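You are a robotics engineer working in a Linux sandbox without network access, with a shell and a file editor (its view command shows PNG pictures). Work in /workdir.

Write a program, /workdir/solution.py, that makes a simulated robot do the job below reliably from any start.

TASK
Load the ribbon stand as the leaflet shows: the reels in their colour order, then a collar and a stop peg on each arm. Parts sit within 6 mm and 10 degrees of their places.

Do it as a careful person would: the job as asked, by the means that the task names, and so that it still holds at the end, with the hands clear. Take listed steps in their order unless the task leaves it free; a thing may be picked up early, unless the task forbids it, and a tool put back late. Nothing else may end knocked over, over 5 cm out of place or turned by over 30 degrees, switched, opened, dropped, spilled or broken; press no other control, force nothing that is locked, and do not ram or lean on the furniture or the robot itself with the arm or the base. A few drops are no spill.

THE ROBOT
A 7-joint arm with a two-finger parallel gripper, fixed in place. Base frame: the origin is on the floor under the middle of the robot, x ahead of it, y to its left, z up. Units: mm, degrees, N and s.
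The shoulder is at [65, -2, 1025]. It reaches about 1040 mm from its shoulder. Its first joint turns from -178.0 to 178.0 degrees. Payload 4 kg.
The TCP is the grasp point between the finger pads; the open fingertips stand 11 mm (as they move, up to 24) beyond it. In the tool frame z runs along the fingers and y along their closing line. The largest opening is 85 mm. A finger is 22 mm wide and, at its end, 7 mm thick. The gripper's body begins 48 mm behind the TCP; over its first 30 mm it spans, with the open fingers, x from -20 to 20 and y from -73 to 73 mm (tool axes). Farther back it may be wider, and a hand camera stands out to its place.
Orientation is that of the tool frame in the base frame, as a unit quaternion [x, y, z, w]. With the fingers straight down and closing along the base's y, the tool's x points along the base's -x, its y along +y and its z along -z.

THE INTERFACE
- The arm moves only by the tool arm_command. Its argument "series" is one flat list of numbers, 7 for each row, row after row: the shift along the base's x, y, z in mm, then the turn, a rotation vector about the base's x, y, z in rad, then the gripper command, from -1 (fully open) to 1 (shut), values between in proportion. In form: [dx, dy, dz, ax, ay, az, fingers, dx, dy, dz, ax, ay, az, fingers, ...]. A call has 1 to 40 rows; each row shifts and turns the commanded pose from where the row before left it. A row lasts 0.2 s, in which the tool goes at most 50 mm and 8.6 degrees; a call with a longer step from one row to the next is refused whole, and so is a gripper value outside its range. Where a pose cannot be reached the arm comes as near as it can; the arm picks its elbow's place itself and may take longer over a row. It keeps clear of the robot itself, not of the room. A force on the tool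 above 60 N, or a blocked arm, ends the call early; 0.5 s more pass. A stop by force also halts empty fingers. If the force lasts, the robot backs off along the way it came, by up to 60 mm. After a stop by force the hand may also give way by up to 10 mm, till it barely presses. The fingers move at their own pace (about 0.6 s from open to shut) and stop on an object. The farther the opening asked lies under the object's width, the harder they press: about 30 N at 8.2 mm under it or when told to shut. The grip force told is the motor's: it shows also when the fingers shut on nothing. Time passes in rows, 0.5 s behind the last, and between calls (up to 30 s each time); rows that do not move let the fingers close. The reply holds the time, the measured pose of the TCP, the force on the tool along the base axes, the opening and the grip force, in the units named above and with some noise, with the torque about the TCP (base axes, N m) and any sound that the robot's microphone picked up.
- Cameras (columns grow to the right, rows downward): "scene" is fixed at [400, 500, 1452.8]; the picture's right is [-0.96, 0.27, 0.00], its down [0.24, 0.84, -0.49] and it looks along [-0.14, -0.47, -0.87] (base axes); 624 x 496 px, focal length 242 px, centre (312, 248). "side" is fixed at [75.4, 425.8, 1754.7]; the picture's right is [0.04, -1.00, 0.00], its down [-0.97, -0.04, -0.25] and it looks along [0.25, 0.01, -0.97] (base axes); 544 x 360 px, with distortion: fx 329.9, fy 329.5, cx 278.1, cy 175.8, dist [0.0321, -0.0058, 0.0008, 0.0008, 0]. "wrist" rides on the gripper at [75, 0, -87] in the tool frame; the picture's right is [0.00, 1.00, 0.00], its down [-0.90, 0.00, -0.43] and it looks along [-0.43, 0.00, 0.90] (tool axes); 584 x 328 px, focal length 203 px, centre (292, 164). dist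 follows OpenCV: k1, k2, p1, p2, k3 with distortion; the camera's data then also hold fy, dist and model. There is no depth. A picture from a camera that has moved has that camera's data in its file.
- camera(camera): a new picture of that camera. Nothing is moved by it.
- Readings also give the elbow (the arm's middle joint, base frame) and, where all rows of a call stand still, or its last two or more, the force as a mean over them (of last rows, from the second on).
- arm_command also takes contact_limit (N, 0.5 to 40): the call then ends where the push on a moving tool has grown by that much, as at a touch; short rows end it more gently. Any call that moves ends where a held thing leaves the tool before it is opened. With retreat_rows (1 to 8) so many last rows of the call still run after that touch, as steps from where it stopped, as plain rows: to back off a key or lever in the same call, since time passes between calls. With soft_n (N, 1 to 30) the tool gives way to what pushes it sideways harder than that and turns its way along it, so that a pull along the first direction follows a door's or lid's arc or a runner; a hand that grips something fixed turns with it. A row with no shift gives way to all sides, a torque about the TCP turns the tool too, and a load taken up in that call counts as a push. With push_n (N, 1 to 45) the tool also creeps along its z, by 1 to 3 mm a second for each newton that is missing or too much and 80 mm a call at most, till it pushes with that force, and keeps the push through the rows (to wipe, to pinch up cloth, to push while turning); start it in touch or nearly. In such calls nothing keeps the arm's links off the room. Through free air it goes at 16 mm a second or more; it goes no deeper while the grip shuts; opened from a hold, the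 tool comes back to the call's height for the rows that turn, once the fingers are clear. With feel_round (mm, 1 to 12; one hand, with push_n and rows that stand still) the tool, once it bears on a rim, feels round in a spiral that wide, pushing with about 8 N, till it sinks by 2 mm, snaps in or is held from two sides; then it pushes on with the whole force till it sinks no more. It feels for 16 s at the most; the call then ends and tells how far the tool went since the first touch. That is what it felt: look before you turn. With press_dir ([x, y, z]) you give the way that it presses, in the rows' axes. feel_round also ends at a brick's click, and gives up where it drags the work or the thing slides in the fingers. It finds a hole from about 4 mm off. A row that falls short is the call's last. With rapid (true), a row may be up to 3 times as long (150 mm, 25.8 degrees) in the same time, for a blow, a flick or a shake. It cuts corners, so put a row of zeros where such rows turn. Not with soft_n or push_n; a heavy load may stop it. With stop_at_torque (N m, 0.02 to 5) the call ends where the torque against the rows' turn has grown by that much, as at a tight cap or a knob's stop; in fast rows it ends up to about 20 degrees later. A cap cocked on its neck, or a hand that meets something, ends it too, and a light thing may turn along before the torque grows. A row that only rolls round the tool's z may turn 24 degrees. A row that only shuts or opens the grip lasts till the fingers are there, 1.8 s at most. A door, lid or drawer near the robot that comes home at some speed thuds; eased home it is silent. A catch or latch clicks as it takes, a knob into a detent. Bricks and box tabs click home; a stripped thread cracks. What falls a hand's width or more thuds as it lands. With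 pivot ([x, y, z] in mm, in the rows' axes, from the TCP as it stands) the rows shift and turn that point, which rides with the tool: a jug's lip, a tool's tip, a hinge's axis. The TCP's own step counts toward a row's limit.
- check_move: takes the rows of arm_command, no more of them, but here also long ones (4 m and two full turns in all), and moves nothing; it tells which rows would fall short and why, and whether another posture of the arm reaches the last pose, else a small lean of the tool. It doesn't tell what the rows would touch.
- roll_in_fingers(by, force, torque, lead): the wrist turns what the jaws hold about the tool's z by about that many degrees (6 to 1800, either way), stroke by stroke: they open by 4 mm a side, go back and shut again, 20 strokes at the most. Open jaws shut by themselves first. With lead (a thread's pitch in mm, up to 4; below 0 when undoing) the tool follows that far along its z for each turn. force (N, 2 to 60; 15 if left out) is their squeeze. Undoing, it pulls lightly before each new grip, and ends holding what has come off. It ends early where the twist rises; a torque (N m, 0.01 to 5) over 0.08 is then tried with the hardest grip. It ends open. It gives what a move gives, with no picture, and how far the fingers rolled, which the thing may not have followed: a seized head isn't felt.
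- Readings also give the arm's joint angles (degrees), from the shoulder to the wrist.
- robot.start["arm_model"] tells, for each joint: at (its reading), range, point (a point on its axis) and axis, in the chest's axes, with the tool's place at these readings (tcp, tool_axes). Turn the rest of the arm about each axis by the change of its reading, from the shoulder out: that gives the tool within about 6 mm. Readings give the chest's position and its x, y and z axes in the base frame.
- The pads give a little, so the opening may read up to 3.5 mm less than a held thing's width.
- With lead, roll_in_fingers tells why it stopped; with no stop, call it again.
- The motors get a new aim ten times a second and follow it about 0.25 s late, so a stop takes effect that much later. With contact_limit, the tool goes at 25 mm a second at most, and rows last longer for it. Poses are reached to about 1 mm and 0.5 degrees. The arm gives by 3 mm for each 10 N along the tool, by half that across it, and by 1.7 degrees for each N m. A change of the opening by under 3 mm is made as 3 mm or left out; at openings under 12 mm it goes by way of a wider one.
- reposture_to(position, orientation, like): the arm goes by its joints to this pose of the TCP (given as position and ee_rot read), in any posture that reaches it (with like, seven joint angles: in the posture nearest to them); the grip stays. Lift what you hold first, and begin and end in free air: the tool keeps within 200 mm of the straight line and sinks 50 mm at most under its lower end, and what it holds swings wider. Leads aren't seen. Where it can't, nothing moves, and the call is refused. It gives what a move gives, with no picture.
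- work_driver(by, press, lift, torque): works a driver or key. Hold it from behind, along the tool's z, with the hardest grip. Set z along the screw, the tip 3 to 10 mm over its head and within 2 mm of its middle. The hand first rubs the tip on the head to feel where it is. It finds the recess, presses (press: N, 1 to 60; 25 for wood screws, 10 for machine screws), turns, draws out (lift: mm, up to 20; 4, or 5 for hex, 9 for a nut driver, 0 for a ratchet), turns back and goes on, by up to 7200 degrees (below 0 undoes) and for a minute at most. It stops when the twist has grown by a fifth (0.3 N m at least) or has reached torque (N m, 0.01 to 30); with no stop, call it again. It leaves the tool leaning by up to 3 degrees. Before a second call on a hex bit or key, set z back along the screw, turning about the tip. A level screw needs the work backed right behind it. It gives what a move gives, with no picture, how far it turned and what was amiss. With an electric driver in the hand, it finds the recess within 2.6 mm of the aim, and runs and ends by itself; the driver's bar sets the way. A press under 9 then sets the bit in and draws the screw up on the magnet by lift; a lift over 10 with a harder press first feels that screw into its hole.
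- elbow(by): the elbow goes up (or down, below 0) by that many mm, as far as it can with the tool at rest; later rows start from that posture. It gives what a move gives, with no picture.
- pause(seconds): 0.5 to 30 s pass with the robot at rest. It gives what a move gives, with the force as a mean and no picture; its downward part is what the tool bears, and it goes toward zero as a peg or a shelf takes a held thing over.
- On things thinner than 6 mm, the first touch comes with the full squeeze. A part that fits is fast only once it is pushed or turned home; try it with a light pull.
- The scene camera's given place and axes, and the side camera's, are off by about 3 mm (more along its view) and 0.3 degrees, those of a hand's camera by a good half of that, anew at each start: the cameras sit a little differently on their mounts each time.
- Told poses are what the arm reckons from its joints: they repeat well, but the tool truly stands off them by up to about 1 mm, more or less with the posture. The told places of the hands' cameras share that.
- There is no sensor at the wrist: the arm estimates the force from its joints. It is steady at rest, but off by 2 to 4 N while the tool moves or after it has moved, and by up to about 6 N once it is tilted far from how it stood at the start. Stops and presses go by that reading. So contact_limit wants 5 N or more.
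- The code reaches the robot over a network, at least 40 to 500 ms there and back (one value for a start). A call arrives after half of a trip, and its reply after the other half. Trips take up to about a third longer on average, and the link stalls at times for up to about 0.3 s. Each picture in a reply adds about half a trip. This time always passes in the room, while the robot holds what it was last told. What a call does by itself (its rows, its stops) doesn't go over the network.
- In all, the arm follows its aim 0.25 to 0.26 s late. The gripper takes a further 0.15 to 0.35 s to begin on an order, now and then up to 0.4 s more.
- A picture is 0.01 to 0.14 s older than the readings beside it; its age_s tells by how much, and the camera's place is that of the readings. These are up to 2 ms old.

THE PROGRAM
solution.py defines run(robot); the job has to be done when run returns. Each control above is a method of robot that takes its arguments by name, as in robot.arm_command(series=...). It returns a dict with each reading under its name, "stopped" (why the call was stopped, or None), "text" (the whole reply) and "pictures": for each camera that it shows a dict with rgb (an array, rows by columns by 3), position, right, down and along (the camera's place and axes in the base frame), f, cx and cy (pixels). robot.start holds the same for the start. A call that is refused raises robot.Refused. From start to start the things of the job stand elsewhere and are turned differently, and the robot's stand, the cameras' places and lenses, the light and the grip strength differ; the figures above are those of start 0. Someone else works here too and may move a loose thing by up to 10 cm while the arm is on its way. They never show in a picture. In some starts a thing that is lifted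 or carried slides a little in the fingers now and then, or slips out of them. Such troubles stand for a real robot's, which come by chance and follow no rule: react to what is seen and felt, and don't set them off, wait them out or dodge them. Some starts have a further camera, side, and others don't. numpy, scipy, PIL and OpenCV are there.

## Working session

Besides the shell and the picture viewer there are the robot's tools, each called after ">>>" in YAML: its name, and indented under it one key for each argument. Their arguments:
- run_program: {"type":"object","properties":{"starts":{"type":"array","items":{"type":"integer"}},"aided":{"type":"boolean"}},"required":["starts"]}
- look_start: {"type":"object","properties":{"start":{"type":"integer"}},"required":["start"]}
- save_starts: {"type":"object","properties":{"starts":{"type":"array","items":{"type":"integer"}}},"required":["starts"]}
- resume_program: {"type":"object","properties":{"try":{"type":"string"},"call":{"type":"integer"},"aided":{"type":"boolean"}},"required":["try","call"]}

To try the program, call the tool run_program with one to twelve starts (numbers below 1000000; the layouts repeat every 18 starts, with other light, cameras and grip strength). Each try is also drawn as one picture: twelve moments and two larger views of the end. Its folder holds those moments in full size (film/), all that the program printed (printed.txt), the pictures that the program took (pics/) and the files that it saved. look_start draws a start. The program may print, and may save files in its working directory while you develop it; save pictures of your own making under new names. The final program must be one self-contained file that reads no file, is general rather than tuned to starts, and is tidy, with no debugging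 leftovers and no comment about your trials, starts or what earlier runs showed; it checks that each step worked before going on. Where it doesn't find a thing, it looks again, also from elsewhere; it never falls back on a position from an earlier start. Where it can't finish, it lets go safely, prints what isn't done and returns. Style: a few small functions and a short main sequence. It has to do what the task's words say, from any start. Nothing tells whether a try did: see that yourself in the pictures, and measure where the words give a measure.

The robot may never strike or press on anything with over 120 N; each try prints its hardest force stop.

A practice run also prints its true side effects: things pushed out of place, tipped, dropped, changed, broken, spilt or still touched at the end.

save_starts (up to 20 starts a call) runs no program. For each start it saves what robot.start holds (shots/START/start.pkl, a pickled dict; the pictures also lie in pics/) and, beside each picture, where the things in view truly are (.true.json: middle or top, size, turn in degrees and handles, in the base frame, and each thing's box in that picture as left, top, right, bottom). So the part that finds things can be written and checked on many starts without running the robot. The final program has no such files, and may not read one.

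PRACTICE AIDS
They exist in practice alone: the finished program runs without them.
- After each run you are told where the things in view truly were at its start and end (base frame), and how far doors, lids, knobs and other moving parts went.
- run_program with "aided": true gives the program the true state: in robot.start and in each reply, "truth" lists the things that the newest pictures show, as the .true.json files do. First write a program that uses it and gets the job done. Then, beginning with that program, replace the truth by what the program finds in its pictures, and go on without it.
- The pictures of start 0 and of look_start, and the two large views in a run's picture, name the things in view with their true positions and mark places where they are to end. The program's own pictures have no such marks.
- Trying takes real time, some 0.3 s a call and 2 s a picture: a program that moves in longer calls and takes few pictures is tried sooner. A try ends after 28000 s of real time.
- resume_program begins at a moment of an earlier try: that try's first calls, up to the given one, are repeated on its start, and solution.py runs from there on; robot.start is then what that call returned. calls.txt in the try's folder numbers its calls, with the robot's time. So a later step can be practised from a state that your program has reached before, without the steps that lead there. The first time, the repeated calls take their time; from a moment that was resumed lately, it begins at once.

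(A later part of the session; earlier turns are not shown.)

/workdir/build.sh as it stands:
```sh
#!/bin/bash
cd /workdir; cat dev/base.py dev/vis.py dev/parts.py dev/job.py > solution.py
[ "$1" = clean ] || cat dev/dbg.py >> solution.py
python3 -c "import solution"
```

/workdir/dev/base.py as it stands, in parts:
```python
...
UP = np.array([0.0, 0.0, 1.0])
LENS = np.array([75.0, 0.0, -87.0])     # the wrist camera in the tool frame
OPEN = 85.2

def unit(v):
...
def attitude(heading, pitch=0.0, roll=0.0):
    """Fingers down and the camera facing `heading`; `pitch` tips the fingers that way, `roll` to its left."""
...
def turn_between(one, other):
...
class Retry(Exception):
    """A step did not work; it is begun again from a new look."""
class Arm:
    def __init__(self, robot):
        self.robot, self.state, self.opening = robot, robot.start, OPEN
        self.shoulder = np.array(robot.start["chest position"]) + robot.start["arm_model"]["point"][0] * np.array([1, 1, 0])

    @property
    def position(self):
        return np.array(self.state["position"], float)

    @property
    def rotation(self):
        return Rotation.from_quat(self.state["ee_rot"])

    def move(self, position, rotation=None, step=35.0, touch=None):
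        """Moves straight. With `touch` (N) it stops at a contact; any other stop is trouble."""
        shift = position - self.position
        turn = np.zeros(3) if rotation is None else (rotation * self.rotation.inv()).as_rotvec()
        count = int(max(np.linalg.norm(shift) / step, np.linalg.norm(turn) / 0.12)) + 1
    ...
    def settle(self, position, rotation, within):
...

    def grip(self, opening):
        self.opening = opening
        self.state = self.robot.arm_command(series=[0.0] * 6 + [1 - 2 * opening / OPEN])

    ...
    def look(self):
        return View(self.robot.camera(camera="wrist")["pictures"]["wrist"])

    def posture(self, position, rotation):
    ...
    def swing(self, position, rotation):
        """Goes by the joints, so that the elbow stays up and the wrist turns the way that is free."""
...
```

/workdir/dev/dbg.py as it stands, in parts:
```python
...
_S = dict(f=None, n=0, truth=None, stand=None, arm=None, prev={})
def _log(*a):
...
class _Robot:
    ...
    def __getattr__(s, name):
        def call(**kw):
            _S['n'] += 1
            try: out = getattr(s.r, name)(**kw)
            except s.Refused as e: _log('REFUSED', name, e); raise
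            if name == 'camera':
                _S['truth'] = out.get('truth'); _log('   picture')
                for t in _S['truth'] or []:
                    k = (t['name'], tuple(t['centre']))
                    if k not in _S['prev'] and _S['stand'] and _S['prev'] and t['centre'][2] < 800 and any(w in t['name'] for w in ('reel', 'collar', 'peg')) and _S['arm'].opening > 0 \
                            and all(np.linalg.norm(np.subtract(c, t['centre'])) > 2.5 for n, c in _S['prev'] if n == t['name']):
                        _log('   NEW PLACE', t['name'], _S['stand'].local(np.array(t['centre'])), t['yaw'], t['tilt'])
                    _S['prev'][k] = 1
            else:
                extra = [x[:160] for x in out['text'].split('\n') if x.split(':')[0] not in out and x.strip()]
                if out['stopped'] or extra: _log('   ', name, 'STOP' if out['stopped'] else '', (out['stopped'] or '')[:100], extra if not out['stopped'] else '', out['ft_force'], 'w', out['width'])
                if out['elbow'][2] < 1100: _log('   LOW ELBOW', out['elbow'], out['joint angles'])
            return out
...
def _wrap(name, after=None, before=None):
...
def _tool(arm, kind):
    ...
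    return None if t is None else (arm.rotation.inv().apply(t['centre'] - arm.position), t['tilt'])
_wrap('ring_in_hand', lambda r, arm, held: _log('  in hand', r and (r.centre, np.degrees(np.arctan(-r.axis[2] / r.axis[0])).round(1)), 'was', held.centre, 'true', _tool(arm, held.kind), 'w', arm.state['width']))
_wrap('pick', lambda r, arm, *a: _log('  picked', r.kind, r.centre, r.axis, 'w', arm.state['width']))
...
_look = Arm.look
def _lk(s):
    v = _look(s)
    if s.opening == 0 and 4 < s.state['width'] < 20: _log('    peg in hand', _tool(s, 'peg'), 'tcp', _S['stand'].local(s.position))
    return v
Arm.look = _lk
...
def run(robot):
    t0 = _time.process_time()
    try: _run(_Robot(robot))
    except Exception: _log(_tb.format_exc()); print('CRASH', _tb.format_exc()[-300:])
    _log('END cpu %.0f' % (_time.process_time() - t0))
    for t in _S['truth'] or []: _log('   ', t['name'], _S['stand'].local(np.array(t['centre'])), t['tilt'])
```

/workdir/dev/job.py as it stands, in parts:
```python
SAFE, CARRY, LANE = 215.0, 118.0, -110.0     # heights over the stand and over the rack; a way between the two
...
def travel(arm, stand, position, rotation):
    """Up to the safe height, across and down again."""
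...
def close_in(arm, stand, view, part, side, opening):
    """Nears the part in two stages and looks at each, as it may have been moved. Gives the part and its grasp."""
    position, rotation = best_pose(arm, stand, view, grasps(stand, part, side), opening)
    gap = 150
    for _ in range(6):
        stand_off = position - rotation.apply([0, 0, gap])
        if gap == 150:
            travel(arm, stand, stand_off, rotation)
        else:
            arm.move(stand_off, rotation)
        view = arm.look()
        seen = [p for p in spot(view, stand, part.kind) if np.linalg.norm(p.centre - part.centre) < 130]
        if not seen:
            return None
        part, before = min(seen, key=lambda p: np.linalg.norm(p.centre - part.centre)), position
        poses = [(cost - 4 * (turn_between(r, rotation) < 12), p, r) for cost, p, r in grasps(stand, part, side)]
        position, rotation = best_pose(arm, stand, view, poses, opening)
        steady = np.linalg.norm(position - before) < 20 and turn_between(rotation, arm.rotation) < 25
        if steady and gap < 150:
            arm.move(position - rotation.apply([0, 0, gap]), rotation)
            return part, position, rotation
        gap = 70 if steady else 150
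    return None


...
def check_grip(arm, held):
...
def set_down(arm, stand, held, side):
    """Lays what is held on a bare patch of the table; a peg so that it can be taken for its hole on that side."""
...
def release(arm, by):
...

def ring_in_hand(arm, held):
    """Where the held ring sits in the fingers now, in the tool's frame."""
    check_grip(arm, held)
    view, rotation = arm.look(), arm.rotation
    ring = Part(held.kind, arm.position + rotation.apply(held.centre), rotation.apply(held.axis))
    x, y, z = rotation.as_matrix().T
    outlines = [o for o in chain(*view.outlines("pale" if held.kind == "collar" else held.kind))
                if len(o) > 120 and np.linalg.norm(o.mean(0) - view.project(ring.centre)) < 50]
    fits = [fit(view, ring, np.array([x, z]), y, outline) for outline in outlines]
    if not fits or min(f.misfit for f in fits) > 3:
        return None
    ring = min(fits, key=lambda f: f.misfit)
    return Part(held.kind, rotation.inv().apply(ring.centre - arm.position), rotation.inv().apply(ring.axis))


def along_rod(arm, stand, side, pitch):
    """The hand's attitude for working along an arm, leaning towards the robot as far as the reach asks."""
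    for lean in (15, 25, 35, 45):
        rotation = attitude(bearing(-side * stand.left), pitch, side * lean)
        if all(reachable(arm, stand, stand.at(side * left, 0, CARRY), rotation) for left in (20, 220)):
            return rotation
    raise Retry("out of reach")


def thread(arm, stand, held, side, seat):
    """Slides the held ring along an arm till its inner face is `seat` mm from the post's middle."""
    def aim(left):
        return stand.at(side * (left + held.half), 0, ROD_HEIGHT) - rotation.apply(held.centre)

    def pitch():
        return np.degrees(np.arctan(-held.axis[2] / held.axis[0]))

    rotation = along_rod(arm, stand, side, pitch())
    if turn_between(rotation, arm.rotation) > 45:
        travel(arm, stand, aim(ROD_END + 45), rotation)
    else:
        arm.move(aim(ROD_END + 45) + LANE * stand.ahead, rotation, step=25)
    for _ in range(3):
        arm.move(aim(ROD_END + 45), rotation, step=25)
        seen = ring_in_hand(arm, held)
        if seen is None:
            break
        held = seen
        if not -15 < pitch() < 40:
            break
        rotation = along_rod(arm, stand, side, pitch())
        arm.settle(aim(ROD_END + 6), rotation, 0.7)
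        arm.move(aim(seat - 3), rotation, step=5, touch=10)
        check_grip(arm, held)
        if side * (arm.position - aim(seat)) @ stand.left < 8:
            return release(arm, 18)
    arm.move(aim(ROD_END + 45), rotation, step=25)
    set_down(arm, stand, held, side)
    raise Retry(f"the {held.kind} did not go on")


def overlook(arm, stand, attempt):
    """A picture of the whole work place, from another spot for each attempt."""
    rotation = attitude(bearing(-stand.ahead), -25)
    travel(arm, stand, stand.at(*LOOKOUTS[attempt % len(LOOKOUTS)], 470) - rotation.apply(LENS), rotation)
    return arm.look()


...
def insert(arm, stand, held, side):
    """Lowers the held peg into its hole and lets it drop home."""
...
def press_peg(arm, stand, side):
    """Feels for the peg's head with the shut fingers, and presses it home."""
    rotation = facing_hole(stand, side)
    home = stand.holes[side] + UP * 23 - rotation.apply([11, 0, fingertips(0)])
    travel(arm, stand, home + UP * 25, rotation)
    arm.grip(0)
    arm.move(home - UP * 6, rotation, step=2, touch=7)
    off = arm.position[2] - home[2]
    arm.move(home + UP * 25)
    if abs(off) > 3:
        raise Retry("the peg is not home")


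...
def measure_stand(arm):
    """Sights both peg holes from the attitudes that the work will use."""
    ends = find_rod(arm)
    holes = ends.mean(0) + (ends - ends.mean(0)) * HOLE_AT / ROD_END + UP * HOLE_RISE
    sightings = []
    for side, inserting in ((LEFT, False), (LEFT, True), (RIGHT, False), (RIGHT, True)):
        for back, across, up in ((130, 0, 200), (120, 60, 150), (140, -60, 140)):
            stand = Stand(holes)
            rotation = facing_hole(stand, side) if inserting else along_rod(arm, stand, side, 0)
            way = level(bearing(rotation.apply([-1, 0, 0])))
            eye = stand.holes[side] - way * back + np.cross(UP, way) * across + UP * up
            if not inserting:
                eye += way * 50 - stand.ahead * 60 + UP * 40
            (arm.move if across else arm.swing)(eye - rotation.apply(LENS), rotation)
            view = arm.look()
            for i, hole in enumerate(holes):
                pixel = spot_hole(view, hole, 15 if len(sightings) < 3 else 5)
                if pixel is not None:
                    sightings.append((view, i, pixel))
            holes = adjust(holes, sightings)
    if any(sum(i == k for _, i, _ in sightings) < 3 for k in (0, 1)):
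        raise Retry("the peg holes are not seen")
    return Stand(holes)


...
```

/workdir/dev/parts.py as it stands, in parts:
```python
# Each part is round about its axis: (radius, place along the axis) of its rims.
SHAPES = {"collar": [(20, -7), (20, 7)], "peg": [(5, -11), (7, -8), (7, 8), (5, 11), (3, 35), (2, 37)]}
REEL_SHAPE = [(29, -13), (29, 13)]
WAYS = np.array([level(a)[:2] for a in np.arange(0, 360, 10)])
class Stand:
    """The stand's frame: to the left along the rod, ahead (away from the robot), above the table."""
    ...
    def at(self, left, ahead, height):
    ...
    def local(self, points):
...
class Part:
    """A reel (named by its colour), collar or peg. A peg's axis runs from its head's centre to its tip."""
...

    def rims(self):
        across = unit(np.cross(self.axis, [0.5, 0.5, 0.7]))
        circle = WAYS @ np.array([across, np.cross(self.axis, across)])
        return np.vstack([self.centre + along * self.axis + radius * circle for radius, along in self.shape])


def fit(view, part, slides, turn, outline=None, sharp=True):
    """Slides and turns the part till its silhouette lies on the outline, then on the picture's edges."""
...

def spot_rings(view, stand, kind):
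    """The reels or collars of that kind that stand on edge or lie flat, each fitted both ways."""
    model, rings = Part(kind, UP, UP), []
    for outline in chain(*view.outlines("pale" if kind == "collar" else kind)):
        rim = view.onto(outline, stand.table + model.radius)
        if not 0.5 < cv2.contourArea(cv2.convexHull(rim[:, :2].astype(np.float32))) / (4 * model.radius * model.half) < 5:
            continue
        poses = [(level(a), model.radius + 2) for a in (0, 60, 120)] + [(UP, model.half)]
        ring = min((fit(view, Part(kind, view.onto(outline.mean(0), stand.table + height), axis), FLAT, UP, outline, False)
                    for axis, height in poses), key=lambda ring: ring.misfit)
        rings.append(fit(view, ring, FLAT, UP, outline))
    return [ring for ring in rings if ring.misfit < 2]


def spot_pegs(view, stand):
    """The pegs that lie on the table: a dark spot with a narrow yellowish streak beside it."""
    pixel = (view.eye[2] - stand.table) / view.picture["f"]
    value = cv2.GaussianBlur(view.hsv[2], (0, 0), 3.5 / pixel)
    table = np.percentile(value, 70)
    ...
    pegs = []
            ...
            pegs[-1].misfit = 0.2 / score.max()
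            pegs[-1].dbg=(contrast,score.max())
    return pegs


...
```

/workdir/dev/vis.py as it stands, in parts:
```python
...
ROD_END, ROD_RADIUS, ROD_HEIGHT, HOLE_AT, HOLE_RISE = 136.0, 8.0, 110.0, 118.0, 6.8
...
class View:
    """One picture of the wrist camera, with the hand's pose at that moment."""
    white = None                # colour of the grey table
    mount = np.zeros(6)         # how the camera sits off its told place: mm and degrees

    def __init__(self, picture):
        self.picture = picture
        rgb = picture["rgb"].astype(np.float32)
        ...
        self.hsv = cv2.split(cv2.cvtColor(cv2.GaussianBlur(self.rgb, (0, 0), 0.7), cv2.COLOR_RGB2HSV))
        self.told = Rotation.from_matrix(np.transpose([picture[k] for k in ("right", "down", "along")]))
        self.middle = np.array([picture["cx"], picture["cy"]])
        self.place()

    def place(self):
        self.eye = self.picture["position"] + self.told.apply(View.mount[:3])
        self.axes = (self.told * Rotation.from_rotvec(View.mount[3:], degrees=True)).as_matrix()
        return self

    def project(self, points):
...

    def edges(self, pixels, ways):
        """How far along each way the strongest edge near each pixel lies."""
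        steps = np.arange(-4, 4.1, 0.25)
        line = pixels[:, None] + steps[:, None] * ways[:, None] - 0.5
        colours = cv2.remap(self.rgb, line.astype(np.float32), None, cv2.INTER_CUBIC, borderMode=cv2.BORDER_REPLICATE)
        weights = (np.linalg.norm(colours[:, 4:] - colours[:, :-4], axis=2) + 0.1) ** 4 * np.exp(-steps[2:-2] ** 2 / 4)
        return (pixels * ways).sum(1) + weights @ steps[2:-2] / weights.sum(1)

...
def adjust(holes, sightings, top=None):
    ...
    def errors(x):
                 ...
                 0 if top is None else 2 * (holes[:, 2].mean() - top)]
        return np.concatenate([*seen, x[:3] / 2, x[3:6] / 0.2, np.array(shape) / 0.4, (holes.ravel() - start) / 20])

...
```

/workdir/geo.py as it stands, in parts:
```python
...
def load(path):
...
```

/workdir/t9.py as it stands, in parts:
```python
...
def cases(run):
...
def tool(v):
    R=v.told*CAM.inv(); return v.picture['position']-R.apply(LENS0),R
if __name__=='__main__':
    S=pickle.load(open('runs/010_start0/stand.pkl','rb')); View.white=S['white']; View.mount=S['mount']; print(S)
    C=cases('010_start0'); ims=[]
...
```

```bash
cd /workdir && cat > t11.py <<'EOF'
from t9 import *
import tl
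S=pickle.load(open('runs/010_start0/stand.pkl','rb')); View.white=S['white']; View.mount=S['mount']; st=Stand(np.array([S['holes'][1],S['holes'][-1]]))
C=cases('010_start0'); kinds=['blue','blue','red','pink','yellow','purple','green']+['collar']*40
D=[]
for (f,c,w),k in zip(C,kinds):
    v=View(geo.load(f)); p,R=tool(v); side=np.sign(st.local(p)[0])
    D.append((v,p,R,c,k,side,f))
np.set_printoptions(precision=2)
def est(d,show=False):
    v,p,R,c,k,side,f=d
    r=Part(k,p+R.apply(c),R.apply([1,0,0])); x,y,z=R.as_matrix().T
    for _ in range(3): r=fit(v,r,np.array([x,y,z]),y)
    px=v.project(r.rims()); ex=px[(px@WAYS.T).argmax(0)]; res=v.edges(ex,WAYS)-(ex*WAYS).sum(1)
    e=R.inv().apply(r.centre-p); a=R.inv().apply(r.axis)
    if show:
        K=8; x0,y0=(232,160) if k!='collar' else (242,185); n=(120,130) if k!='collar' else (100,90)
        im=cv2.resize(cv2.imread(f)[y0:y0+n[1],x0:x0+n[0]],None,fx=K,fy=K,interpolation=cv2.INTER_CUBIC); im=np.uint8(np.clip(im*1.7,0,255))
        for q in ex: cv2.circle(im,tuple(np.int32((q-[x0,y0])*K)),2,(0,255,0),-1)
        return im
    return np.r_[e-c*[1,0,1],np.degrees(np.arctan(-a[2]/a[0])),np.abs(res).mean()],res
if __name__=='__main__':
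  for d in D[:7]: print(d[5],est(d)[0])
  for half,cr,ch in ((7,0,0),(7,1,1),(7,1.5,1.5),(7,1,2),(7,2,2),(7,1.5,3),(6.5,1.5,1.5)):
    tl.SHAPES['collar']=[(20-cr,-half),(20,-half+ch),(20,half-ch),(20-cr,half)]
    E=[est(d) for d in D[7:15]+D[16:20]+D[29:34]]; e=np.array([a for a,b in E]); print(half,cr,ch,e.mean(0),e.std(0))
  tl.SHAPES['collar']=[(18.5,-7),(20,-5.5),(20,5.5),(18.5,7)]
  cv2.imwrite('v/a.png',np.hstack([est(D[7],1),est(D[29],1)]))
EOF
python3 t11.py
```

```text
-1.0 [ 1.72  0.49 -2.   -7.68  1.06]
-1.0 [-1.82 -0.87  1.55 -2.31  0.33]
1.0 [ 2.35  0.46 -0.61  8.1   0.99]
-1.0 [-1.18 -0.87  1.4  -2.29  0.28]
1.0 [-1.56 -0.91  2.01 -3.14  0.37]
-1.0 [-0.47 -0.87  1.29 -2.69  0.4 ]
1.0 [ 1.51  0.5  -0.02 11.71  0.96]
7 0 0 [ 4.76  1.37 -3.53  5.18  0.99] [ 3.03  0.76  3.31 17.18  0.22]
7 1 1 [-0.71  0.16  0.59  6.65  0.72] [ 4.26  1.32  4.06 13.78  0.23]
7 1.5 1.5 [-0.44  0.2   0.32  5.84  0.75] [ 3.77  1.42  3.44 13.2   0.2 ]
7 1 2 [-0.06  0.06  0.    4.78  0.71] [ 3.5   1.42  2.94 11.93  0.21]
7 2 2 [-0.03  0.07  0.    0.93  0.75] [3.7  1.44 3.21 6.97 0.2 ]
7 1.5 3 [ 1.41  0.36 -1.38 -2.51  0.83] [3.71 1.59 3.18 9.3  0.29]
6.5 1.5 1.5 [ 0.65  0.24 -0.59 -1.49  0.77] [4.07 1.51 3.45 8.08 0.18]
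```

View /workdir/v/a.png

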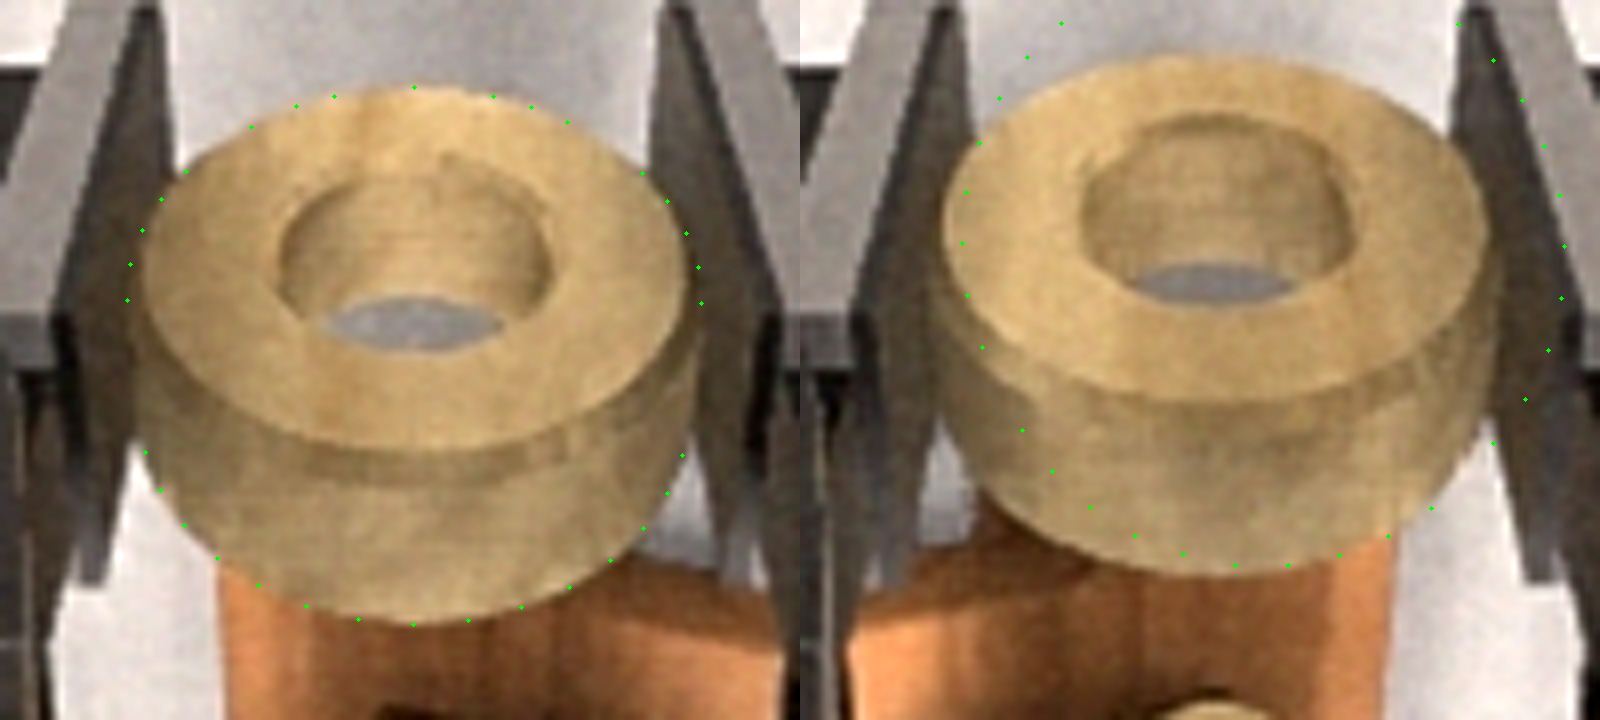

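```bash
cd /workdir && cat > t12.py <<'EOF'
from t11 import *
import time
def face_fit(view,p,R,held,face,bore,half,back=True,pw=0.5):
    out=np.insert(WAYS,0,0,axis=1)
    rims=[(face,half,out),(bore,half,out)]+([(face,-half,out[out[:,2]<-0.7])] if back else [])
    points=np.vstack([r*o+[a,0,0] for r,a,o in rims]); outward=np.vstack([o for r,a,o in rims])
    ray=unit(held.centre-LENS); slides=np.array([2*ray,np.cross(ray,[0,1,0]),[0,1,0]])
    centre,pitch=held.centre,0.0
    for step,n in ((1.5,6),(0.7,3),(0.3,3),(0.15,3)):
        shifts=centre+step*np.array(list(product(range(-3,4),range(-n,n+1),(-1,0,1))))@slides
        pitches=pitch+step*3*np.arange(-n,n+1); sc=[]
        for a in pitches:
            T=Rotation.from_euler('y',a,degrees=True)
            two=[np.float32(view.project(p+(shifts[:,None]+T.apply(points+d*outward))@R.as_matrix().T)-0.5) for d in (-max(step,0.6),max(step,0.6))]
            i,o=[cv2.remap(view.rgb,m,None,cv2.INTER_LINEAR) for m in two]
            sc.append((np.linalg.norm(i-o,axis=2)**pw).mean(1))
        k,j=np.unravel_index(np.argmax(sc),np.shape(sc)); centre,pitch=shifts[j],pitches[k]
    return centre,pitch,np.max(sc)**(1/pw)
def go(ds,*a,**k):
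    E=[]
    for v,p,R,c,kind,side,f in ds:
        h=Part(kind,c*[1,0,1]+[2,0,-4],np.array([1.,0,0])); ce,pi,s=face_fit(v,p,R,h,*a,**k)
        E.append([*(ce-c*[1,0,1]+[1.6*side,0,0]),pi,s])
    return np.array(E)
if __name__=='__main__':
  t=time.time()
  for a in ((29,9.25,13),(29,9.5,13),(29,9.75,13),(29,10,13)):
    E=go(D[:7],*a); print(a,E.mean(0),E.std(0))
  print(time.time()-t)
  for a in ((18.5,9.25,7),(18.5,9.5,7),(18.5,9.75,7),(18,9.25,7),(18,9.5,7),(18,9,7)):
    E=go(D[7:15]+D[16:20]+D[29:34],*a); print(a,E.mean(0),E.std(0))
EOF
python3 t12.py
```

```text
(29, 9.25, 13) [-2.85 -0.81  1.28  1.48 48.71] [1.36 0.09 0.41 0.28 3.93]
(29, 9.5, 13) [-2.88 -0.81  1.31  1.03 47.83] [1.43 0.1  0.42 0.75 4.24]
(29, 9.75, 13) [-2.63 -0.69  1.08  0.6  45.45] [1.29 0.09 0.38 0.62 4.06]
(29, 10, 13) [-2.29 -0.67  1.08  0.62 44.12] [1.24 0.11 0.62 0.34 3.58]
1.1843140125274658
(18.5, 9.25, 7) [-1.74 -0.81 -0.19  0.23 27.98] [1.51 0.07 0.56 1.93 1.72]
(18.5, 9.5, 7) [-1.74 -0.84 -0.09  0.31 28.93] [1.68 0.09 0.61 0.69 1.29]
(18.5, 9.75, 7) [-1.67 -0.81 -0.15  0.15 29.95] [1.73 0.09 0.55 0.68 1.32]
(18, 9.25, 7) [ 0.02 -0.86 -2.08  0.75 29.44] [1.6  0.11 0.55 0.76 1.35]
(18, 9.5, 7) [ 0.16 -0.86 -2.19  0.78 30.68] [1.55 0.08 0.42 0.94 1.4 ]
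(18, 9, 7) [ 0.12 -0.85 -2.24  0.38 28.25] [1.39 0.09 0.6  0.7  1.73]
```

```bash
cd /workdir && cp solution.py solution_v1.py && cat dev/base.py dev/vis.py > solution.py && cat >> solution.py <<'EOF'
def run(robot):
    np.set_printoptions(precision=2,suppress=True)
    arm=Arm(robot)
    for p,h,pi,ro in (([450,300,1050],0,0,0),([450,300,1050],135,0,15),([450,300,1050],-45,0,-15),([450,300,1050],-135,-25,0),([450,300,1050],0,45,0),([450,-100,1050],-90,45,0)):
        arm.swing(np.array(p,float),attitude(h,pi,ro))
        for k in range(2):
            c=robot.camera(camera='wrist'); c=c['pictures']['wrist']; R=arm.rotation
            print(h,pi,k,R.inv().apply(np.array(c['position'])-arm.position),np.degrees((R.inv()*Rotation.from_matrix(np.transpose([c[k] for k in ('right','down','along')]))).as_euler('zyx')), arm.position)
            arm.state=robot.pause(seconds=1)
EOF
```

```text
(no output)
```

>>> run_program:
  starts: [0]
  aided: true

```text
start 0: the program ran to its end; ended at 59 s after 30 calls; force stops 0; side effects: none; picture: runs/011_start0/film.png
truly, at the start (base frame, mm): narrow ribbon reel middle [226.0, 499.0, 763.0], turned 130.0 degrees; narrow ribbon reel middle [443.0, 283.0, 763.0], turned 130.0 degrees; narrow ribbon reel middle [267.0, 458.0, 763.0], turned 130.0 degrees; narrow ribbon reel middle [484.0, 242.0, 763.0], turned 130.0 degrees; narrow ribbon reel middle [185.0, 540.0, 763.0], turned 130.0 degrees; narrow ribbon reel middle [402.0, 324.0, 763.0], turned 130.0 degrees; wooden collar middle [144.0, 581.0, 754.0], turned -49.0 degrees; stop peg middle [219.0, 417.0, 737.0], turned 17.0 degrees; wooden collar middle [525.0, 201.0, 754.0], turned -49.0 degrees; stop peg middle [582.0, 234.0, 737.0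], turned 8.0 degrees
truly, at the end (base frame, mm): narrow ribbon reel middle [226.0, 499.0, 763.0], turned 130.0 degrees; narrow ribbon reel middle [443.0, 283.0, 763.0], turned 130.0 degrees; narrow ribbon reel middle [267.0, 458.0, 763.0], turned 130.0 degrees; narrow ribbon reel middle [484.0, 242.0, 763.0], turned 130.0 degrees; narrow ribbon reel middle [185.0, 540.0, 763.0], turned 130.0 degrees; narrow ribbon reel middle [402.0, 324.0, 763.0], turned 130.0 degrees; wooden collar middle [144.0, 581.0, 754.0], turned -49.0 degrees; stop peg middle [219.0, 417.0, 737.0], turned 17.0 degrees; wooden collar middle [525.0, 201.0, 754.0], turned -49.0 degrees; stop peg middle [582.0, 234.0, 737.0], turned 8.0 degrees; waxed holder block middle [653.0, 59.0, 746.0], turned 43.0 degrees; waxed holder block middle [707.0, 4.0, 746.0], turned 45.0 degrees; waxed holder block middle [762.0, -50.0, 746.0], turned 47.0 degrees
0 0 0 [ 74.07  -0.3  -86.25] [ 90.05 -25.6    0.04] [ 449.6  299.7 1049.6]
0 0 1 [ 73.9  -0.4 -86.4] [ 90.06 -25.52   0.04] [ 449.4  299.9 1049.7]
135 0 0 [ 76.19  -0.63 -86.62] [ 90.04 -25.44   0.03] [ 449.5  299.8 1049.7]
135 0 1 [ 76.26  -0.7  -86.64] [ 90.03 -25.44   0.03] [ 449.4  299.8 1049.7]
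-45 0 0 [ 74.05   0.47 -86.35] [ 89.94 -25.51   0.01] [ 449.9  300.  1050.3]
-45 0 1 [ 74.06   0.35 -86.52] [ 89.95 -25.47  -0.07] [ 449.9  299.9 1050.2]
-135 -25 0 [ 75.02   0.92 -86.15] [ 90.01 -25.52  -0.02] [ 449.9  300.2 1049.9]
-135 -25 1 [ 74.72   1.2  -86.39] [ 90.11 -25.39   0.07] [ 449.9  300.3 1049.8]
0 45 0 [ 75.37  -0.8  -85.61] [ 90.05 -25.54   0.  ] [ 450.4  299.5 1050.1]
0 45 1 [ 75.36  -0.5  -85.48] [ 90.04 -25.58   0.1 ] [ 450.3  299.4 1050.1]
-90 45 0 [ 75.55   0.86 -86.37] [ 89.89 -25.47  -0.14] [ 450.  -100.7 1049.9]
-90 45 1 [ 75.59   1.1  -86.04] [ 90.06 -25.53  -0.01] [ 450.2 -100.1 1050. ]
```

```bash
cd /workdir && python3 - <<'EOF'
import pickle,numpy as np
from scipy.spatial.transform import Rotation
np.set_printoptions(precision=3,suppress=True)
A=[]
for s in range(36):
    S=pickle.load(open(f'shots/{s}/start.pkl','rb')); c=S['pictures']['wrist']; R=Rotation.from_quat(S['ee_rot'])
    A.append([*R.inv().apply(np.array(c['position'])-S['position']),*(R.inv()*Rotation.from_matrix(np.transpose([c[k] for k in ('right','down','along')]))).as_euler('zyx',degrees=True),c['f']])
A=np.array(A); print(A.mean(0),A.std(0),A.min(0),A.max(0),sep='\n')
EOF
```

```text
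[ 74.929  -0.054 -86.283  89.998 -25.494   0.008 202.7  ]
[0.899 0.766 0.226 0.063 0.06  0.071 0.   ]
[ 73.6    -1.478 -86.7    89.88  -25.696  -0.183 202.7  ]
[ 76.6     1.272 -85.8    90.115 -25.378   0.147 202.7  ]
```

```bash
cd /workdir && python3 - <<'EOF'
import pickle,numpy as np,re
exec(open('dev/base.py').read())
np.set_printoptions(precision=2,suppress=True,linewidth=150)
A=[]
for s in range(36):
    S=pickle.load(open(f'shots/{s}/start.pkl','rb')); c=S['pictures']['wrist']; R=Rotation.from_quat(S['ee_rot'])
    A.append([*R.inv().apply(np.array(c['position'])-S['position']),*(R.inv()*Rotation.from_matrix(np.transpose([c[k] for k in ('right','down','along')]))).as_euler('zyx',degrees=True)])
A=np.array(A); print(np.corrcoef(A.T)); print(np.c_[A[:6,:3],A[18:24,:3]]); print(np.hypot(A[:,0]-75,A[:,1]).round(1))
M=[];b=[]
for (h,pi,ro),t in zip(((0,0,0),(135,0,15),(-45,0,-15),(-135,-25,0),(0,45,0),(-90,45,0)),([73.9,-0.4,-86.4],[76.26,-0.7,-86.64],[74.06,0.35,-86.52],[74.72,1.2,-86.39],[75.36,-0.5,-85.48],[75.59,1.1,-86.04])):
    M.append(np.c_[np.eye(3),attitude(h,pi,ro).as_matrix().T]); b+=t
M=np.vstack(M); x=np.linalg.lstsq(M,b,rcond=None)[0]; print(x,(M@x-b))
EOF
```

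```text
[[ 1.    0.1  -0.07  0.04 -0.18  0.  ]
 [ 0.1   1.   -0.12 -0.15 -0.01 -0.19]
 [-0.07 -0.12  1.    0.02  0.14  0.18]
 [ 0.04 -0.15  0.02  1.    0.06  0.58]
 [-0.18 -0.01  0.14  0.06  1.   -0.06]
 [ 0.   -0.19  0.18  0.58 -0.06  1.  ]]
[[ 74.    -0.7  -86.4   75.2    1.27 -85.9 ]
 [ 74.67   0.68 -86.55  75.6    0.8  -86.6 ]
 [ 74.9   -1.48 -86.    73.93  -0.25 -86.35]
 [ 75.9    0.32 -86.3   76.    -0.5  -86.7 ]
 [ 75.5   -0.85 -86.4   74.3    0.8  -86.3 ]
 [ 73.73   0.7  -86.15  75.9    0.85 -86.1 ]]
[1.2 0.8 1.5 1.  1.  1.5 0.9 0.8 1.6 1.  1.5 1.4 1.4 1.3 1.2 1.5 0.8 0.6 1.3 1.  1.1 1.1 1.1 1.2 1.5 1.  1.3 1.4 1.2 1.  1.1 0.9 1.4 1.  1.1 1. ]
[ 75.1   -0.   -87.5    1.07  -0.59  -1.22] [ 0.13 -0.19  0.12  0.01  0.05  0.23 -0.13  0.29  0.11  0.18 -0.03  0.14 -0.15 -0.09 -0.4  -0.04 -0.03 -0.19]
```

```bash
cd /workdir && python3 - <<'EOF'
import pickle,numpy as np,cv2
exec(open('dev/base.py').read())
np.set_printoptions(precision=2,suppress=True,linewidth=150)
A=[];ims=[]
for s in range(36):
    S=pickle.load(open(f'shots/{s}/start.pkl','rb')); c=S['pictures']['wrist']; R=Rotation.from_quat(S['ee_rot'])
    t=R.inv().apply(np.array(c['position'])-S['position'])
    g=c['rgb'].astype(np.float32).mean(2)
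    ims.append(c['rgb'][150:328,150:434]); A.append(t)
cv2.imwrite('v/a.png',cv2.resize(np.vstack([np.hstack(ims[:3]),np.hstack(ims[3:6])])[...,::-1],None,fx=1.7,fy=1.7))
EOF
```

```text
(no output)
```

View /workdir/v/a.png

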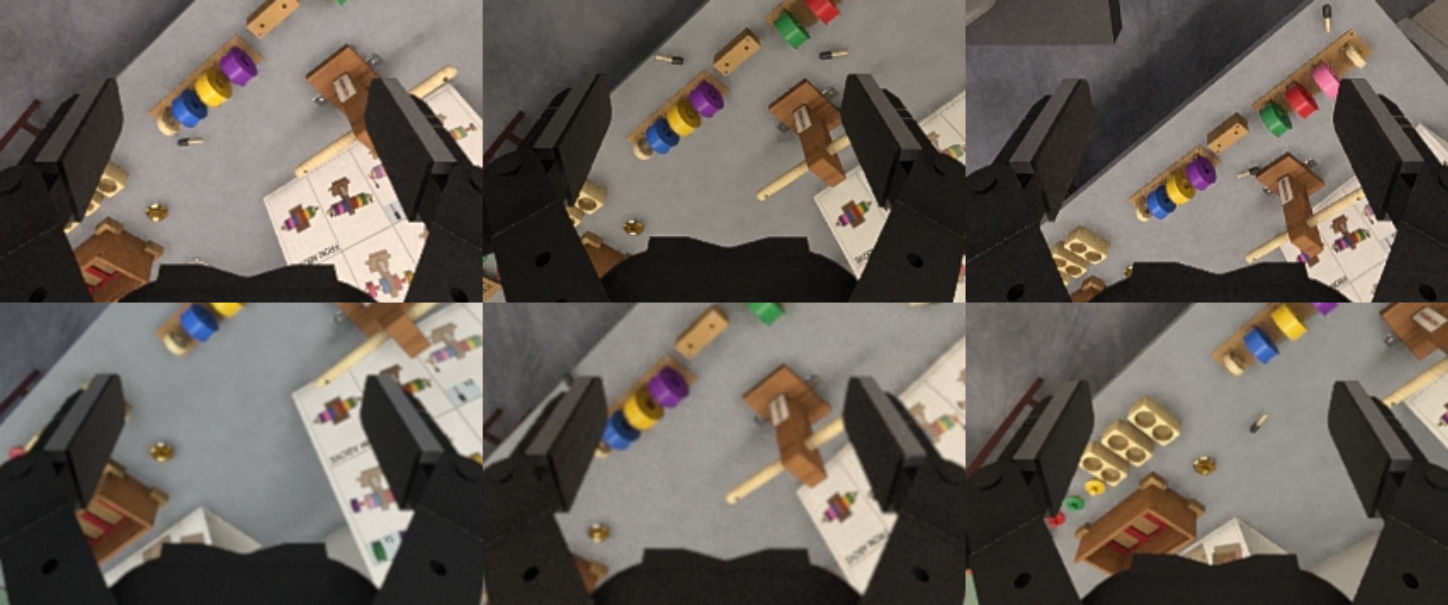

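```bash
cd /workdir && python3 - <<'EOF'
import pickle,numpy as np,cv2
exec(open('dev/base.py').read())
np.set_printoptions(precision=2,suppress=True,linewidth=150)
A=[]
def grad(g):
    g=cv2.GaussianBlur(np.log(g+10),(0,0),1.2); return np.hypot(cv2.Sobel(g,cv2.CV_32F,1,0),cv2.Sobel(g,cv2.CV_32F,0,1))
ref=None
for s in range(36):
    S=pickle.load(open(f'shots/{s}/start.pkl','rb')); c=S['pictures']['wrist']; R=Rotation.from_quat(S['ee_rot'])
    t=R.inv().apply(np.array(c['position'])-S['position'])
    g=np.minimum(grad(c['rgb'].astype(np.float32).mean(2)),0.5)
    if s==4: ref=g
    A.append((t,g))
out=[]
for t,g in A:
    r=[]
    for x0,x1,y0,y1 in ((165,225,190,262),(360,420,190,262),(245,340,285,312)):
        m=cv2.matchTemplate(g[y0-14:y1+14,x0-14:x1+14],ref[y0:y1,x0:x1],cv2.TM_CCOEFF_NORMED); m=cv2.resize(m,None,fx=4,fy=4,interpolation=cv2.INTER_CUBIC)
        y,x=np.unravel_index(m.argmax(),m.shape); r+=[(x+.5)/4-14.5,(y+.5)/4-14.5]
    out.append([*t,(r[0]+r[2])/2,(r[1]+r[3])/2,r[2]-r[0],r[3]-r[1],r[4],r[5]])
out=np.array(out); print(out[[0,1,2,3,4,5,18,19,20,21]]); print(out.std(0)); print(np.corrcoef(out.T)[:3,3:])
EOF
```

```text
[[ 74.    -0.7  -86.4    1.12   5.25   9.    -1.75   2.38  10.88]
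 [ 74.67   0.68 -86.55   0.75  -1.62  -5.75   0.5    1.62  -5.62]
 [ 74.9   -1.48 -86.     3.88   4.38   5.5   -2.     3.38   9.38]
 [ 75.9    0.32 -86.3    0.25  -1.88  -0.75  -0.5    0.38  -3.62]
 [ 75.5   -0.85 -86.4    0.12   0.     0.     0.25  -0.12  -0.12]
 [ 73.73   0.7  -86.15   2.25   2.62  -0.75   0.     4.12   2.62]
 [ 75.2    1.27 -85.9   -4.38  -1.25   2.    -0.75  -8.38  -1.38]
 [ 75.6    0.8  -86.6   -1.12  -3.12   1.    -0.5   -2.38  -4.38]
 [ 73.93  -0.25 -86.35   0.75   0.38   1.75   0.     0.12   1.12]
 [ 76.    -0.5  -86.7   -2.62   0.38   4.5    0.    -5.38   2.62]]
[0.9  0.77 0.23 2.03 2.49 3.56 0.98 3.54 4.64]
[[-0.07  0.14 -0.03  0.   -0.01  0.1 ]
 [-0.32 -0.33 -0.23  0.2  -0.3  -0.37]
 [ 0.08  0.11 -0.11 -0.05  0.05  0.03]]
```

```bash
cd /workdir && grep -A12 "  insert" runs/010_start0/log.txt | grep -v picture | cut -c1-170; tail -12 runs/010_start0/log.txt; grep "picked peg" runs/010_start0/log.txt
```

```text
[760 1116s]   insert [-7.7  0.  17.3] [0.7 0.  0.7]
[764 1130s]     peg in hand (array([ 3.4,  0.7, 28.6]), 0) tcp [-130.2  -12.   185.4]
[773 1137s]     peg in hand (array([ 2.1,  0.3, 28.5]), 0) tcp [-130.2  -12.9  164.6]
[774 1142s]     guarded: short by [ 0.7  0.2 -0.7]
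[775 1142s]     peg in hand (array([ 2.9,  0.3, 28.1]), 0) tcp [-129.7  -12.2  143.9]
[775 1142s]   release at [-129.7  -12.2  143.9] [0.7, 2.2, 1.9]
[782 1153s]     guarded: short by [-0.1 -0.4  3.7]
[783 1154s]     MOVE SHORT [-0.2  0.1 -4. ] [20.6, 41.3, -2.5, 90.1, -60.3, 47.0, -69.6]
[784 1155s] OVERLOOK 0
--
[843 1266s]   insert [-8.9 -0.  16.6] [ 0.7 -0.   0.7]
[847 1280s]     peg in hand (array([-0.7,  0.2, 25.2]), 1) tcp [130.7 -13.2 184.2]
[856 1287s]     peg in hand (array([ 0.5,  0.1, 25.2]), 1) tcp [130.3 -12.3 164. ]
[857 1292s]     guarded: short by [ 0.3  0.3 -0.4]
[858 1292s]     peg in hand (array([ 0.5,  0.4, 24.9]), 1) tcp [131.1 -12.5 142.9]
[858 1292s]   release at [131.1 -12.5 142.9] [-2.6, -0.9, 2.6]
[865 1304s]     guarded: short by [-0.5  0.3  3.9]
[866 1305s] OVERLOOK 0
[869 1313s] END cpu 31
[869 1313s]    picture
[869 1313s] END cpu 31
[869 1313s]     narrow ribbon reel [ 29.5  -0.7 107.9] 90
[869 1313s]     narrow ribbon reel [ 55.6   0.  107.9] 90
[869 1313s]     narrow ribbon reel [ 81.1   0.  107.9] 90
[869 1313s]     narrow ribbon reel [-26.4   0.1 107.9] 90
[869 1313s]     narrow ribbon reel [-52.5  -0.6 107.9] 90
[869 1313s]     narrow ribbon reel [-78.7   0.1 107.9] 90
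[869 1313s]     wooden collar [101.6  -0.7 107.9] 90
[869 1313s]     stop peg [120.   -0.7 113.9] 5
[869 1313s]     wooden collar [-98.5   0.1 107.9] 90
[869 1313s]     stop peg [-116.2    0.8  113.9] 5
[760 1116s]   picked peg [-7.7  0.  17.3] [0.7 0.  0.7] w 14.0
[800 1184s]   picked peg [ 0.6  0.  17. ] [-1. -0.  0.] w 13.7
[843 1266s]   picked peg [-8.9 -0.  16.6] [ 0.7 -0.   0.7] w 14.0
```

```bash
cd /workdir && python3 - <<'EOF'
def sub(f,a,b,n=1):
    s=open(f).read(); assert a in s,(f,a); open(f,'w').write(s.replace(a,b) if n==0 else s.replace(a,b,n))
sub('dev/base.py','''LENS = np.array([75.0, 0.0, -87.0])     # the wrist camera in the tool frame
''','''LENS = np.array([75.0, 0.0, -87.0])     # the wrist camera's place and axes in the tool frame
LENS_AXES = Rotation.from_euler("zy", [90, -25.5], degrees=True)
''')
sub('dev/base.py','''        return View(self.robot.camera(camera="wrist")["pictures"]["wrist"])
''','''        return View(self.robot.camera(camera="wrist")["pictures"]["wrist"], self.position, self.rotation)

    def feel_round(self, way, width):
        """Presses lightly that way and spirals till what is held sinks in."""
        self.state = self.robot.arm_command(series=[0.0] * 6 + [1.0], push_n=8, feel_round=width, press_dir=way.tolist())
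''')
sub('dev/vis.py','def __init__(self, picture):\n        self.picture = picture','def __init__(self, picture, position, rotation):\n        self.picture, self.position, self.rotation = picture, position, rotation')
sub('dev/vis.py','''        self.told = Rotation.from_matrix(np.transpose([picture[k] for k in ("right", "down", "along")]))
''','')
sub('dev/vis.py','''self.picture["position"] + self.told.apply(View.mount[:3])''','self.position + self.rotation.apply(LENS + View.mount[:3])')
sub('dev/vis.py','(self.told * Rotation.from_rotvec','(self.rotation * LENS_AXES * Rotation.from_rotvec')
sub('dev/vis.py','off its told place','off its nominal place')
sub('dev/vis.py','x[:3] / 2, x[3:6] / 0.2','x[:3] / 1.5, x[3:6] / 0.2')
sub('dev/parts.py','"collar": [(20, -7), (20, 7)]','"collar": [(18.5, -7), (20, -5.5), (20, 5.5), (18.5, 7)]')
sub('dev/parts.py','''            pegs[-1].dbg=(contrast,score.max())
''','')
sub('dev/parts.py','''def spot_rings(''','''def find_face(view, ring):
    """Searches from coarse to fine for the pose in the tool's frame where the held ring's rims show the most contrast."""
    circle = np.insert(WAYS, 0, 0, axis=1)
    face = ring.shape[0, 0]
    rims = [(face, ring.half, circle), (BORE, ring.half, circle), (face, -ring.half, circle[circle[:, 2] < -0.7])]
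    points = np.vstack([radius * ways + [along, 0, 0] for radius, along, ways in rims])
    outward = np.vstack([ways for _, _, ways in rims])
    sight = unit(ring.centre - LENS)
    slides = np.array([2 * sight, np.cross(sight, [0, 1, 0]), [0, 1, 0]])

    def contrast(centres, pitch, reach):
        turn = view.rotation * Rotation.from_euler("y", pitch, degrees=True)
        middles = view.position + view.rotation.apply(centres)[:, None]
        inner, outer = (view.colours(view.project(middles + turn.apply(points + d * outward))) for d in (-reach, reach))
        return np.sqrt(np.linalg.norm(inner - outer, axis=2)).mean(1)

    centre, pitch = ring.centre, ring.pitch
    for step, count in ((1.5, 6), (0.7, 3), (0.3, 3), (0.15, 3)):
        centres = centre + step * np.array(list(product(range(-3, 4), range(-count, count + 1), (-1, 0, 1)))) @ slides
        pitches = pitch + 3 * step * np.arange(-count, count + 1)
        scores = np.array([contrast(centres, a, max(step, 0.6)) for a in pitches])
        i, j = np.unravel_index(scores.argmax(), scores.shape)
        centre, pitch = centres[j], pitches[i]
    found = Part(ring.kind, centre, Rotation.from_euler("y", pitch, degrees=True).apply([1, 0, 0]))
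    found.misfit = np.median(contrast(centre + 3 * np.vstack([slides, -slides]), pitch, 0.6)) / scores.max()
    return found


def spot_rings(''')
sub('dev/parts.py','''    def rims(self):''','''    @property
    def pitch(self):
        return np.degrees(np.arctan(-self.axis[2] / self.axis[0]))

    def rims(self):''')
sub('dev/parts.py','REEL_SHAPE = [(29, -13), (29, 13)]','REEL_SHAPE, BORE = [(29, -13), (29, 13)], 9.4')
sub('dev/vis.py','''    def edges(self, pixels, ways):''','''    def colours(self, pixels):
        return cv2.remap(self.rgb, np.float32(pixels - 0.5), None, cv2.INTER_CUBIC, borderMode=cv2.BORDER_REPLICATE)

    def edges(self, pixels, ways):''')
sub('dev/vis.py','''        line = pixels[:, None] + steps[:, None] * ways[:, None] - 0.5
        colours = cv2.remap(self.rgb, line.astype(np.float32), None, cv2.INTER_CUBIC, borderMode=cv2.BORDER_REPLICATE)
''','''        colours = self.colours(pixels[:, None] + steps[:, None] * ways[:, None])
''')
s=open('dev/job.py').read()
i=s.index('def ring_in_hand'); j=s.index('def along_rod')
s=s[:i]+'''def ring_in_hand(arm, held):
    """Where the held ring sits in the fingers now, in the tool's frame."""
    check_grip(arm, held)
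    ring = find_face(arm.look(), held)
    return Part(held.kind, ring.centre * [1, 0, 1], ring.axis) if ring.misfit < 0.9 else held


'''+s[j:]
i=s.index('def thread'); j=s.index('def overlook')
s=s[:i]+'''def thread(arm, stand, held, side, seat):
    """Slides the held ring along an arm till its inner face is `seat` mm from the post's middle."""
    def aim(left):
        return stand.at(side * (left + held.half), 0, ROD_HEIGHT) - rotation.apply(held.centre)

    def short_of(left):
        return side * (arm.position - aim(left)) @ stand.left

    rotation = along_rod(arm, stand, side, held.pitch)
    if turn_between(rotation, arm.rotation) > 45:
        travel(arm, stand, aim(ROD_END + 45), rotation)
    else:
        arm.move(aim(ROD_END + 45) + LANE * stand.ahead, rotation, step=25)
    for _ in range(3):
        arm.move(aim(ROD_END + 45), rotation, step=25)
        held = ring_in_hand(arm, held)
        if not -15 < held.pitch < 40:
            break
        rotation = along_rod(arm, stand, side, held.pitch)
        held.centre = held.centre + TEST()
        arm.settle(aim(ROD_END + 6), rotation, 0.7)
        arm.move(aim(seat - 3), rotation, step=5, touch=10)
        if short_of(ROD_END) > -6:
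            arm.feel_round(-side * stand.left, 4)
            if short_of(ROD_END) < -6:
                arm.move(arm.position - side * short_of(seat - 3) * stand.left, step=5, touch=10)
        check_grip(arm, held)
        if short_of(seat) < 8:
            return release(arm, 18)
    arm.move(aim(ROD_END + 45), rotation, step=25)
    set_down(arm, stand, held, side)
    raise Retry(f"the {held.kind} did not go on")


def TEST(): return np.array([0, 0, 2.5 * np.random.choice([-1, 1])])


'''+s[j:]
s=s.replace('''    arm.look()
    arm.settle(above + UP * 4, rotation, 0.3)
    arm.look()
''','''    arm.look()
    arm.settle(above + UP * 4, rotation, 0.3)
    arm.look()
''').replace('UP * 23 - rotation','UP * 21 - rotation')
s=s.replace('''            (arm.move if across else arm.swing)(eye - rotation.apply(LENS), rotation)
''','''            (arm.move if across else arm.swing)(eye - rotation.apply(LENS), rotation)
            arm.rest()
''')
open('dev/job.py','w').write(s)
sub('dev/base.py','''    def grip(self''','''    def rest(self):
        self.state = self.robot.pause(seconds=0.5)

    def grip(self''')
sub('dev/dbg.py',"""_wrap('ring_in_hand', lambda r, arm, held: _log('  in hand', r and (r.centre, np.degrees(np.arctan(-r.axis[2] / r.axis[0])).round(1)), 'was', held.centre, 'true', _tool(arm, held.kind), 'w', arm.state['width']))""",
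"""_wrap('find_face', lambda r, v, held: _log('  in hand', r.kind, r.centre, 'pitch %.1f m%.2f' % (r.pitch, r.misfit), 'was', held.centre, 'true', _tool(_S['arm'], held.kind), 'w', _S['arm'].state['width']))""")
sub('dev/dbg.py',"""    v = _look(s)
""","""    v = _look(s)
    _S.setdefault('looks', []).append((_S['n'], s.position, s.rotation.as_quat(), s.state['width'], _S['truth']))
""")
sub('dev/dbg.py',"""    _log('END cpu""","""    _pickle.dump(_S.get('looks'), open('looks.pkl', 'wb'))
    _log('END cpu""")
sub('dev/dbg.py',"""if out['stopped'] or extra: _log(""","""if 'feel_round' in kw: _log('    FEEL', out['stopped'], extra, _S['stand'].local(np.array(out['position'])) - _S['stand'].local(_S['arm'].position), out['ft_force'])
                elif out['stopped'] or extra: _log(""")
EOF
./build.sh
```

```text
(no output)
```

>>> run_program:
  starts: [1]
  aided: true

```text
start 1: the program ran to its end; ended at 755 s after 427 calls; force stops 0; side effects: none; picture: runs/012_start1/film.png
truly, at the start (base frame, mm): narrow ribbon reel middle [368.0, 429.0, 763.0], turned 130.0 degrees; narrow ribbon reel middle [584.0, 212.0, 763.0], turned 130.0 degrees; narrow ribbon reel middle [409.0, 387.0, 763.0], turned 130.0 degrees; narrow ribbon reel middle [625.0, 171.0, 763.0], turned 130.0 degrees; narrow ribbon reel middle [327.0, 470.0, 763.0], turned 130.0 degrees; narrow ribbon reel middle [543.0, 253.0, 763.0], turned 130.0 degrees; wooden collar middle [286.0, 511.0, 754.0], turned -49.0 degrees; stop peg middle [479.0, 189.0, 737.0], turned 168.0 degrees; wooden collar middle [666.0, 130.0, 754.0], turned -49.0 degrees; stop peg middle [468.0, 469.0, 737.0], turned 11.0 degrees
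truly, at the end (base frame, mm): narrow ribbon reel middle [573.0, 457.0, 838.0], turned 45.0 degrees; narrow ribbon reel middle [554.0, 475.0, 838.0], turned 45.0 degrees; narrow ribbon reel middle [536.0, 494.0, 838.0], turned -135.0 degrees; narrow ribbon reel middle [612.0, 417.0, 838.0], turned 45.0 degrees; narrow ribbon reel middle [631.0, 399.0, 838.0], turned 45.0 degrees; narrow ribbon reel middle [649.0, 380.0, 838.0], turned 45.0 degrees; wooden collar middle [522.0, 508.0, 838.0], turned 45.0 degrees; stop peg middle [602.0, 203.0, 741.0], turned -46.0 degrees; wooden collar middle [663.0, 366.0, 838.0], turned 45.0 degrees; stop peg middle [687.0, 236.0, 737.0], turned 177.0 degrees; waxed holder block middle [794.0, -12.0, 746.0], turned 43.0 degrees; stick-on rosette middle [921.0, 80.0, 740.0], turned -45.0 degrees; waxed holder block middle [849.0, -66.0, 746.0], turned 45.0 degrees; waxed holder block middle [903.0, -121.0, 746.0], turned 47.0 degrees
truly, parts that move: light switch rocker turns from -7 (shut) to 7 (open) degrees: 7 at the start, 7 to 7 on the way, 7 at the end
not done: peg -1
```

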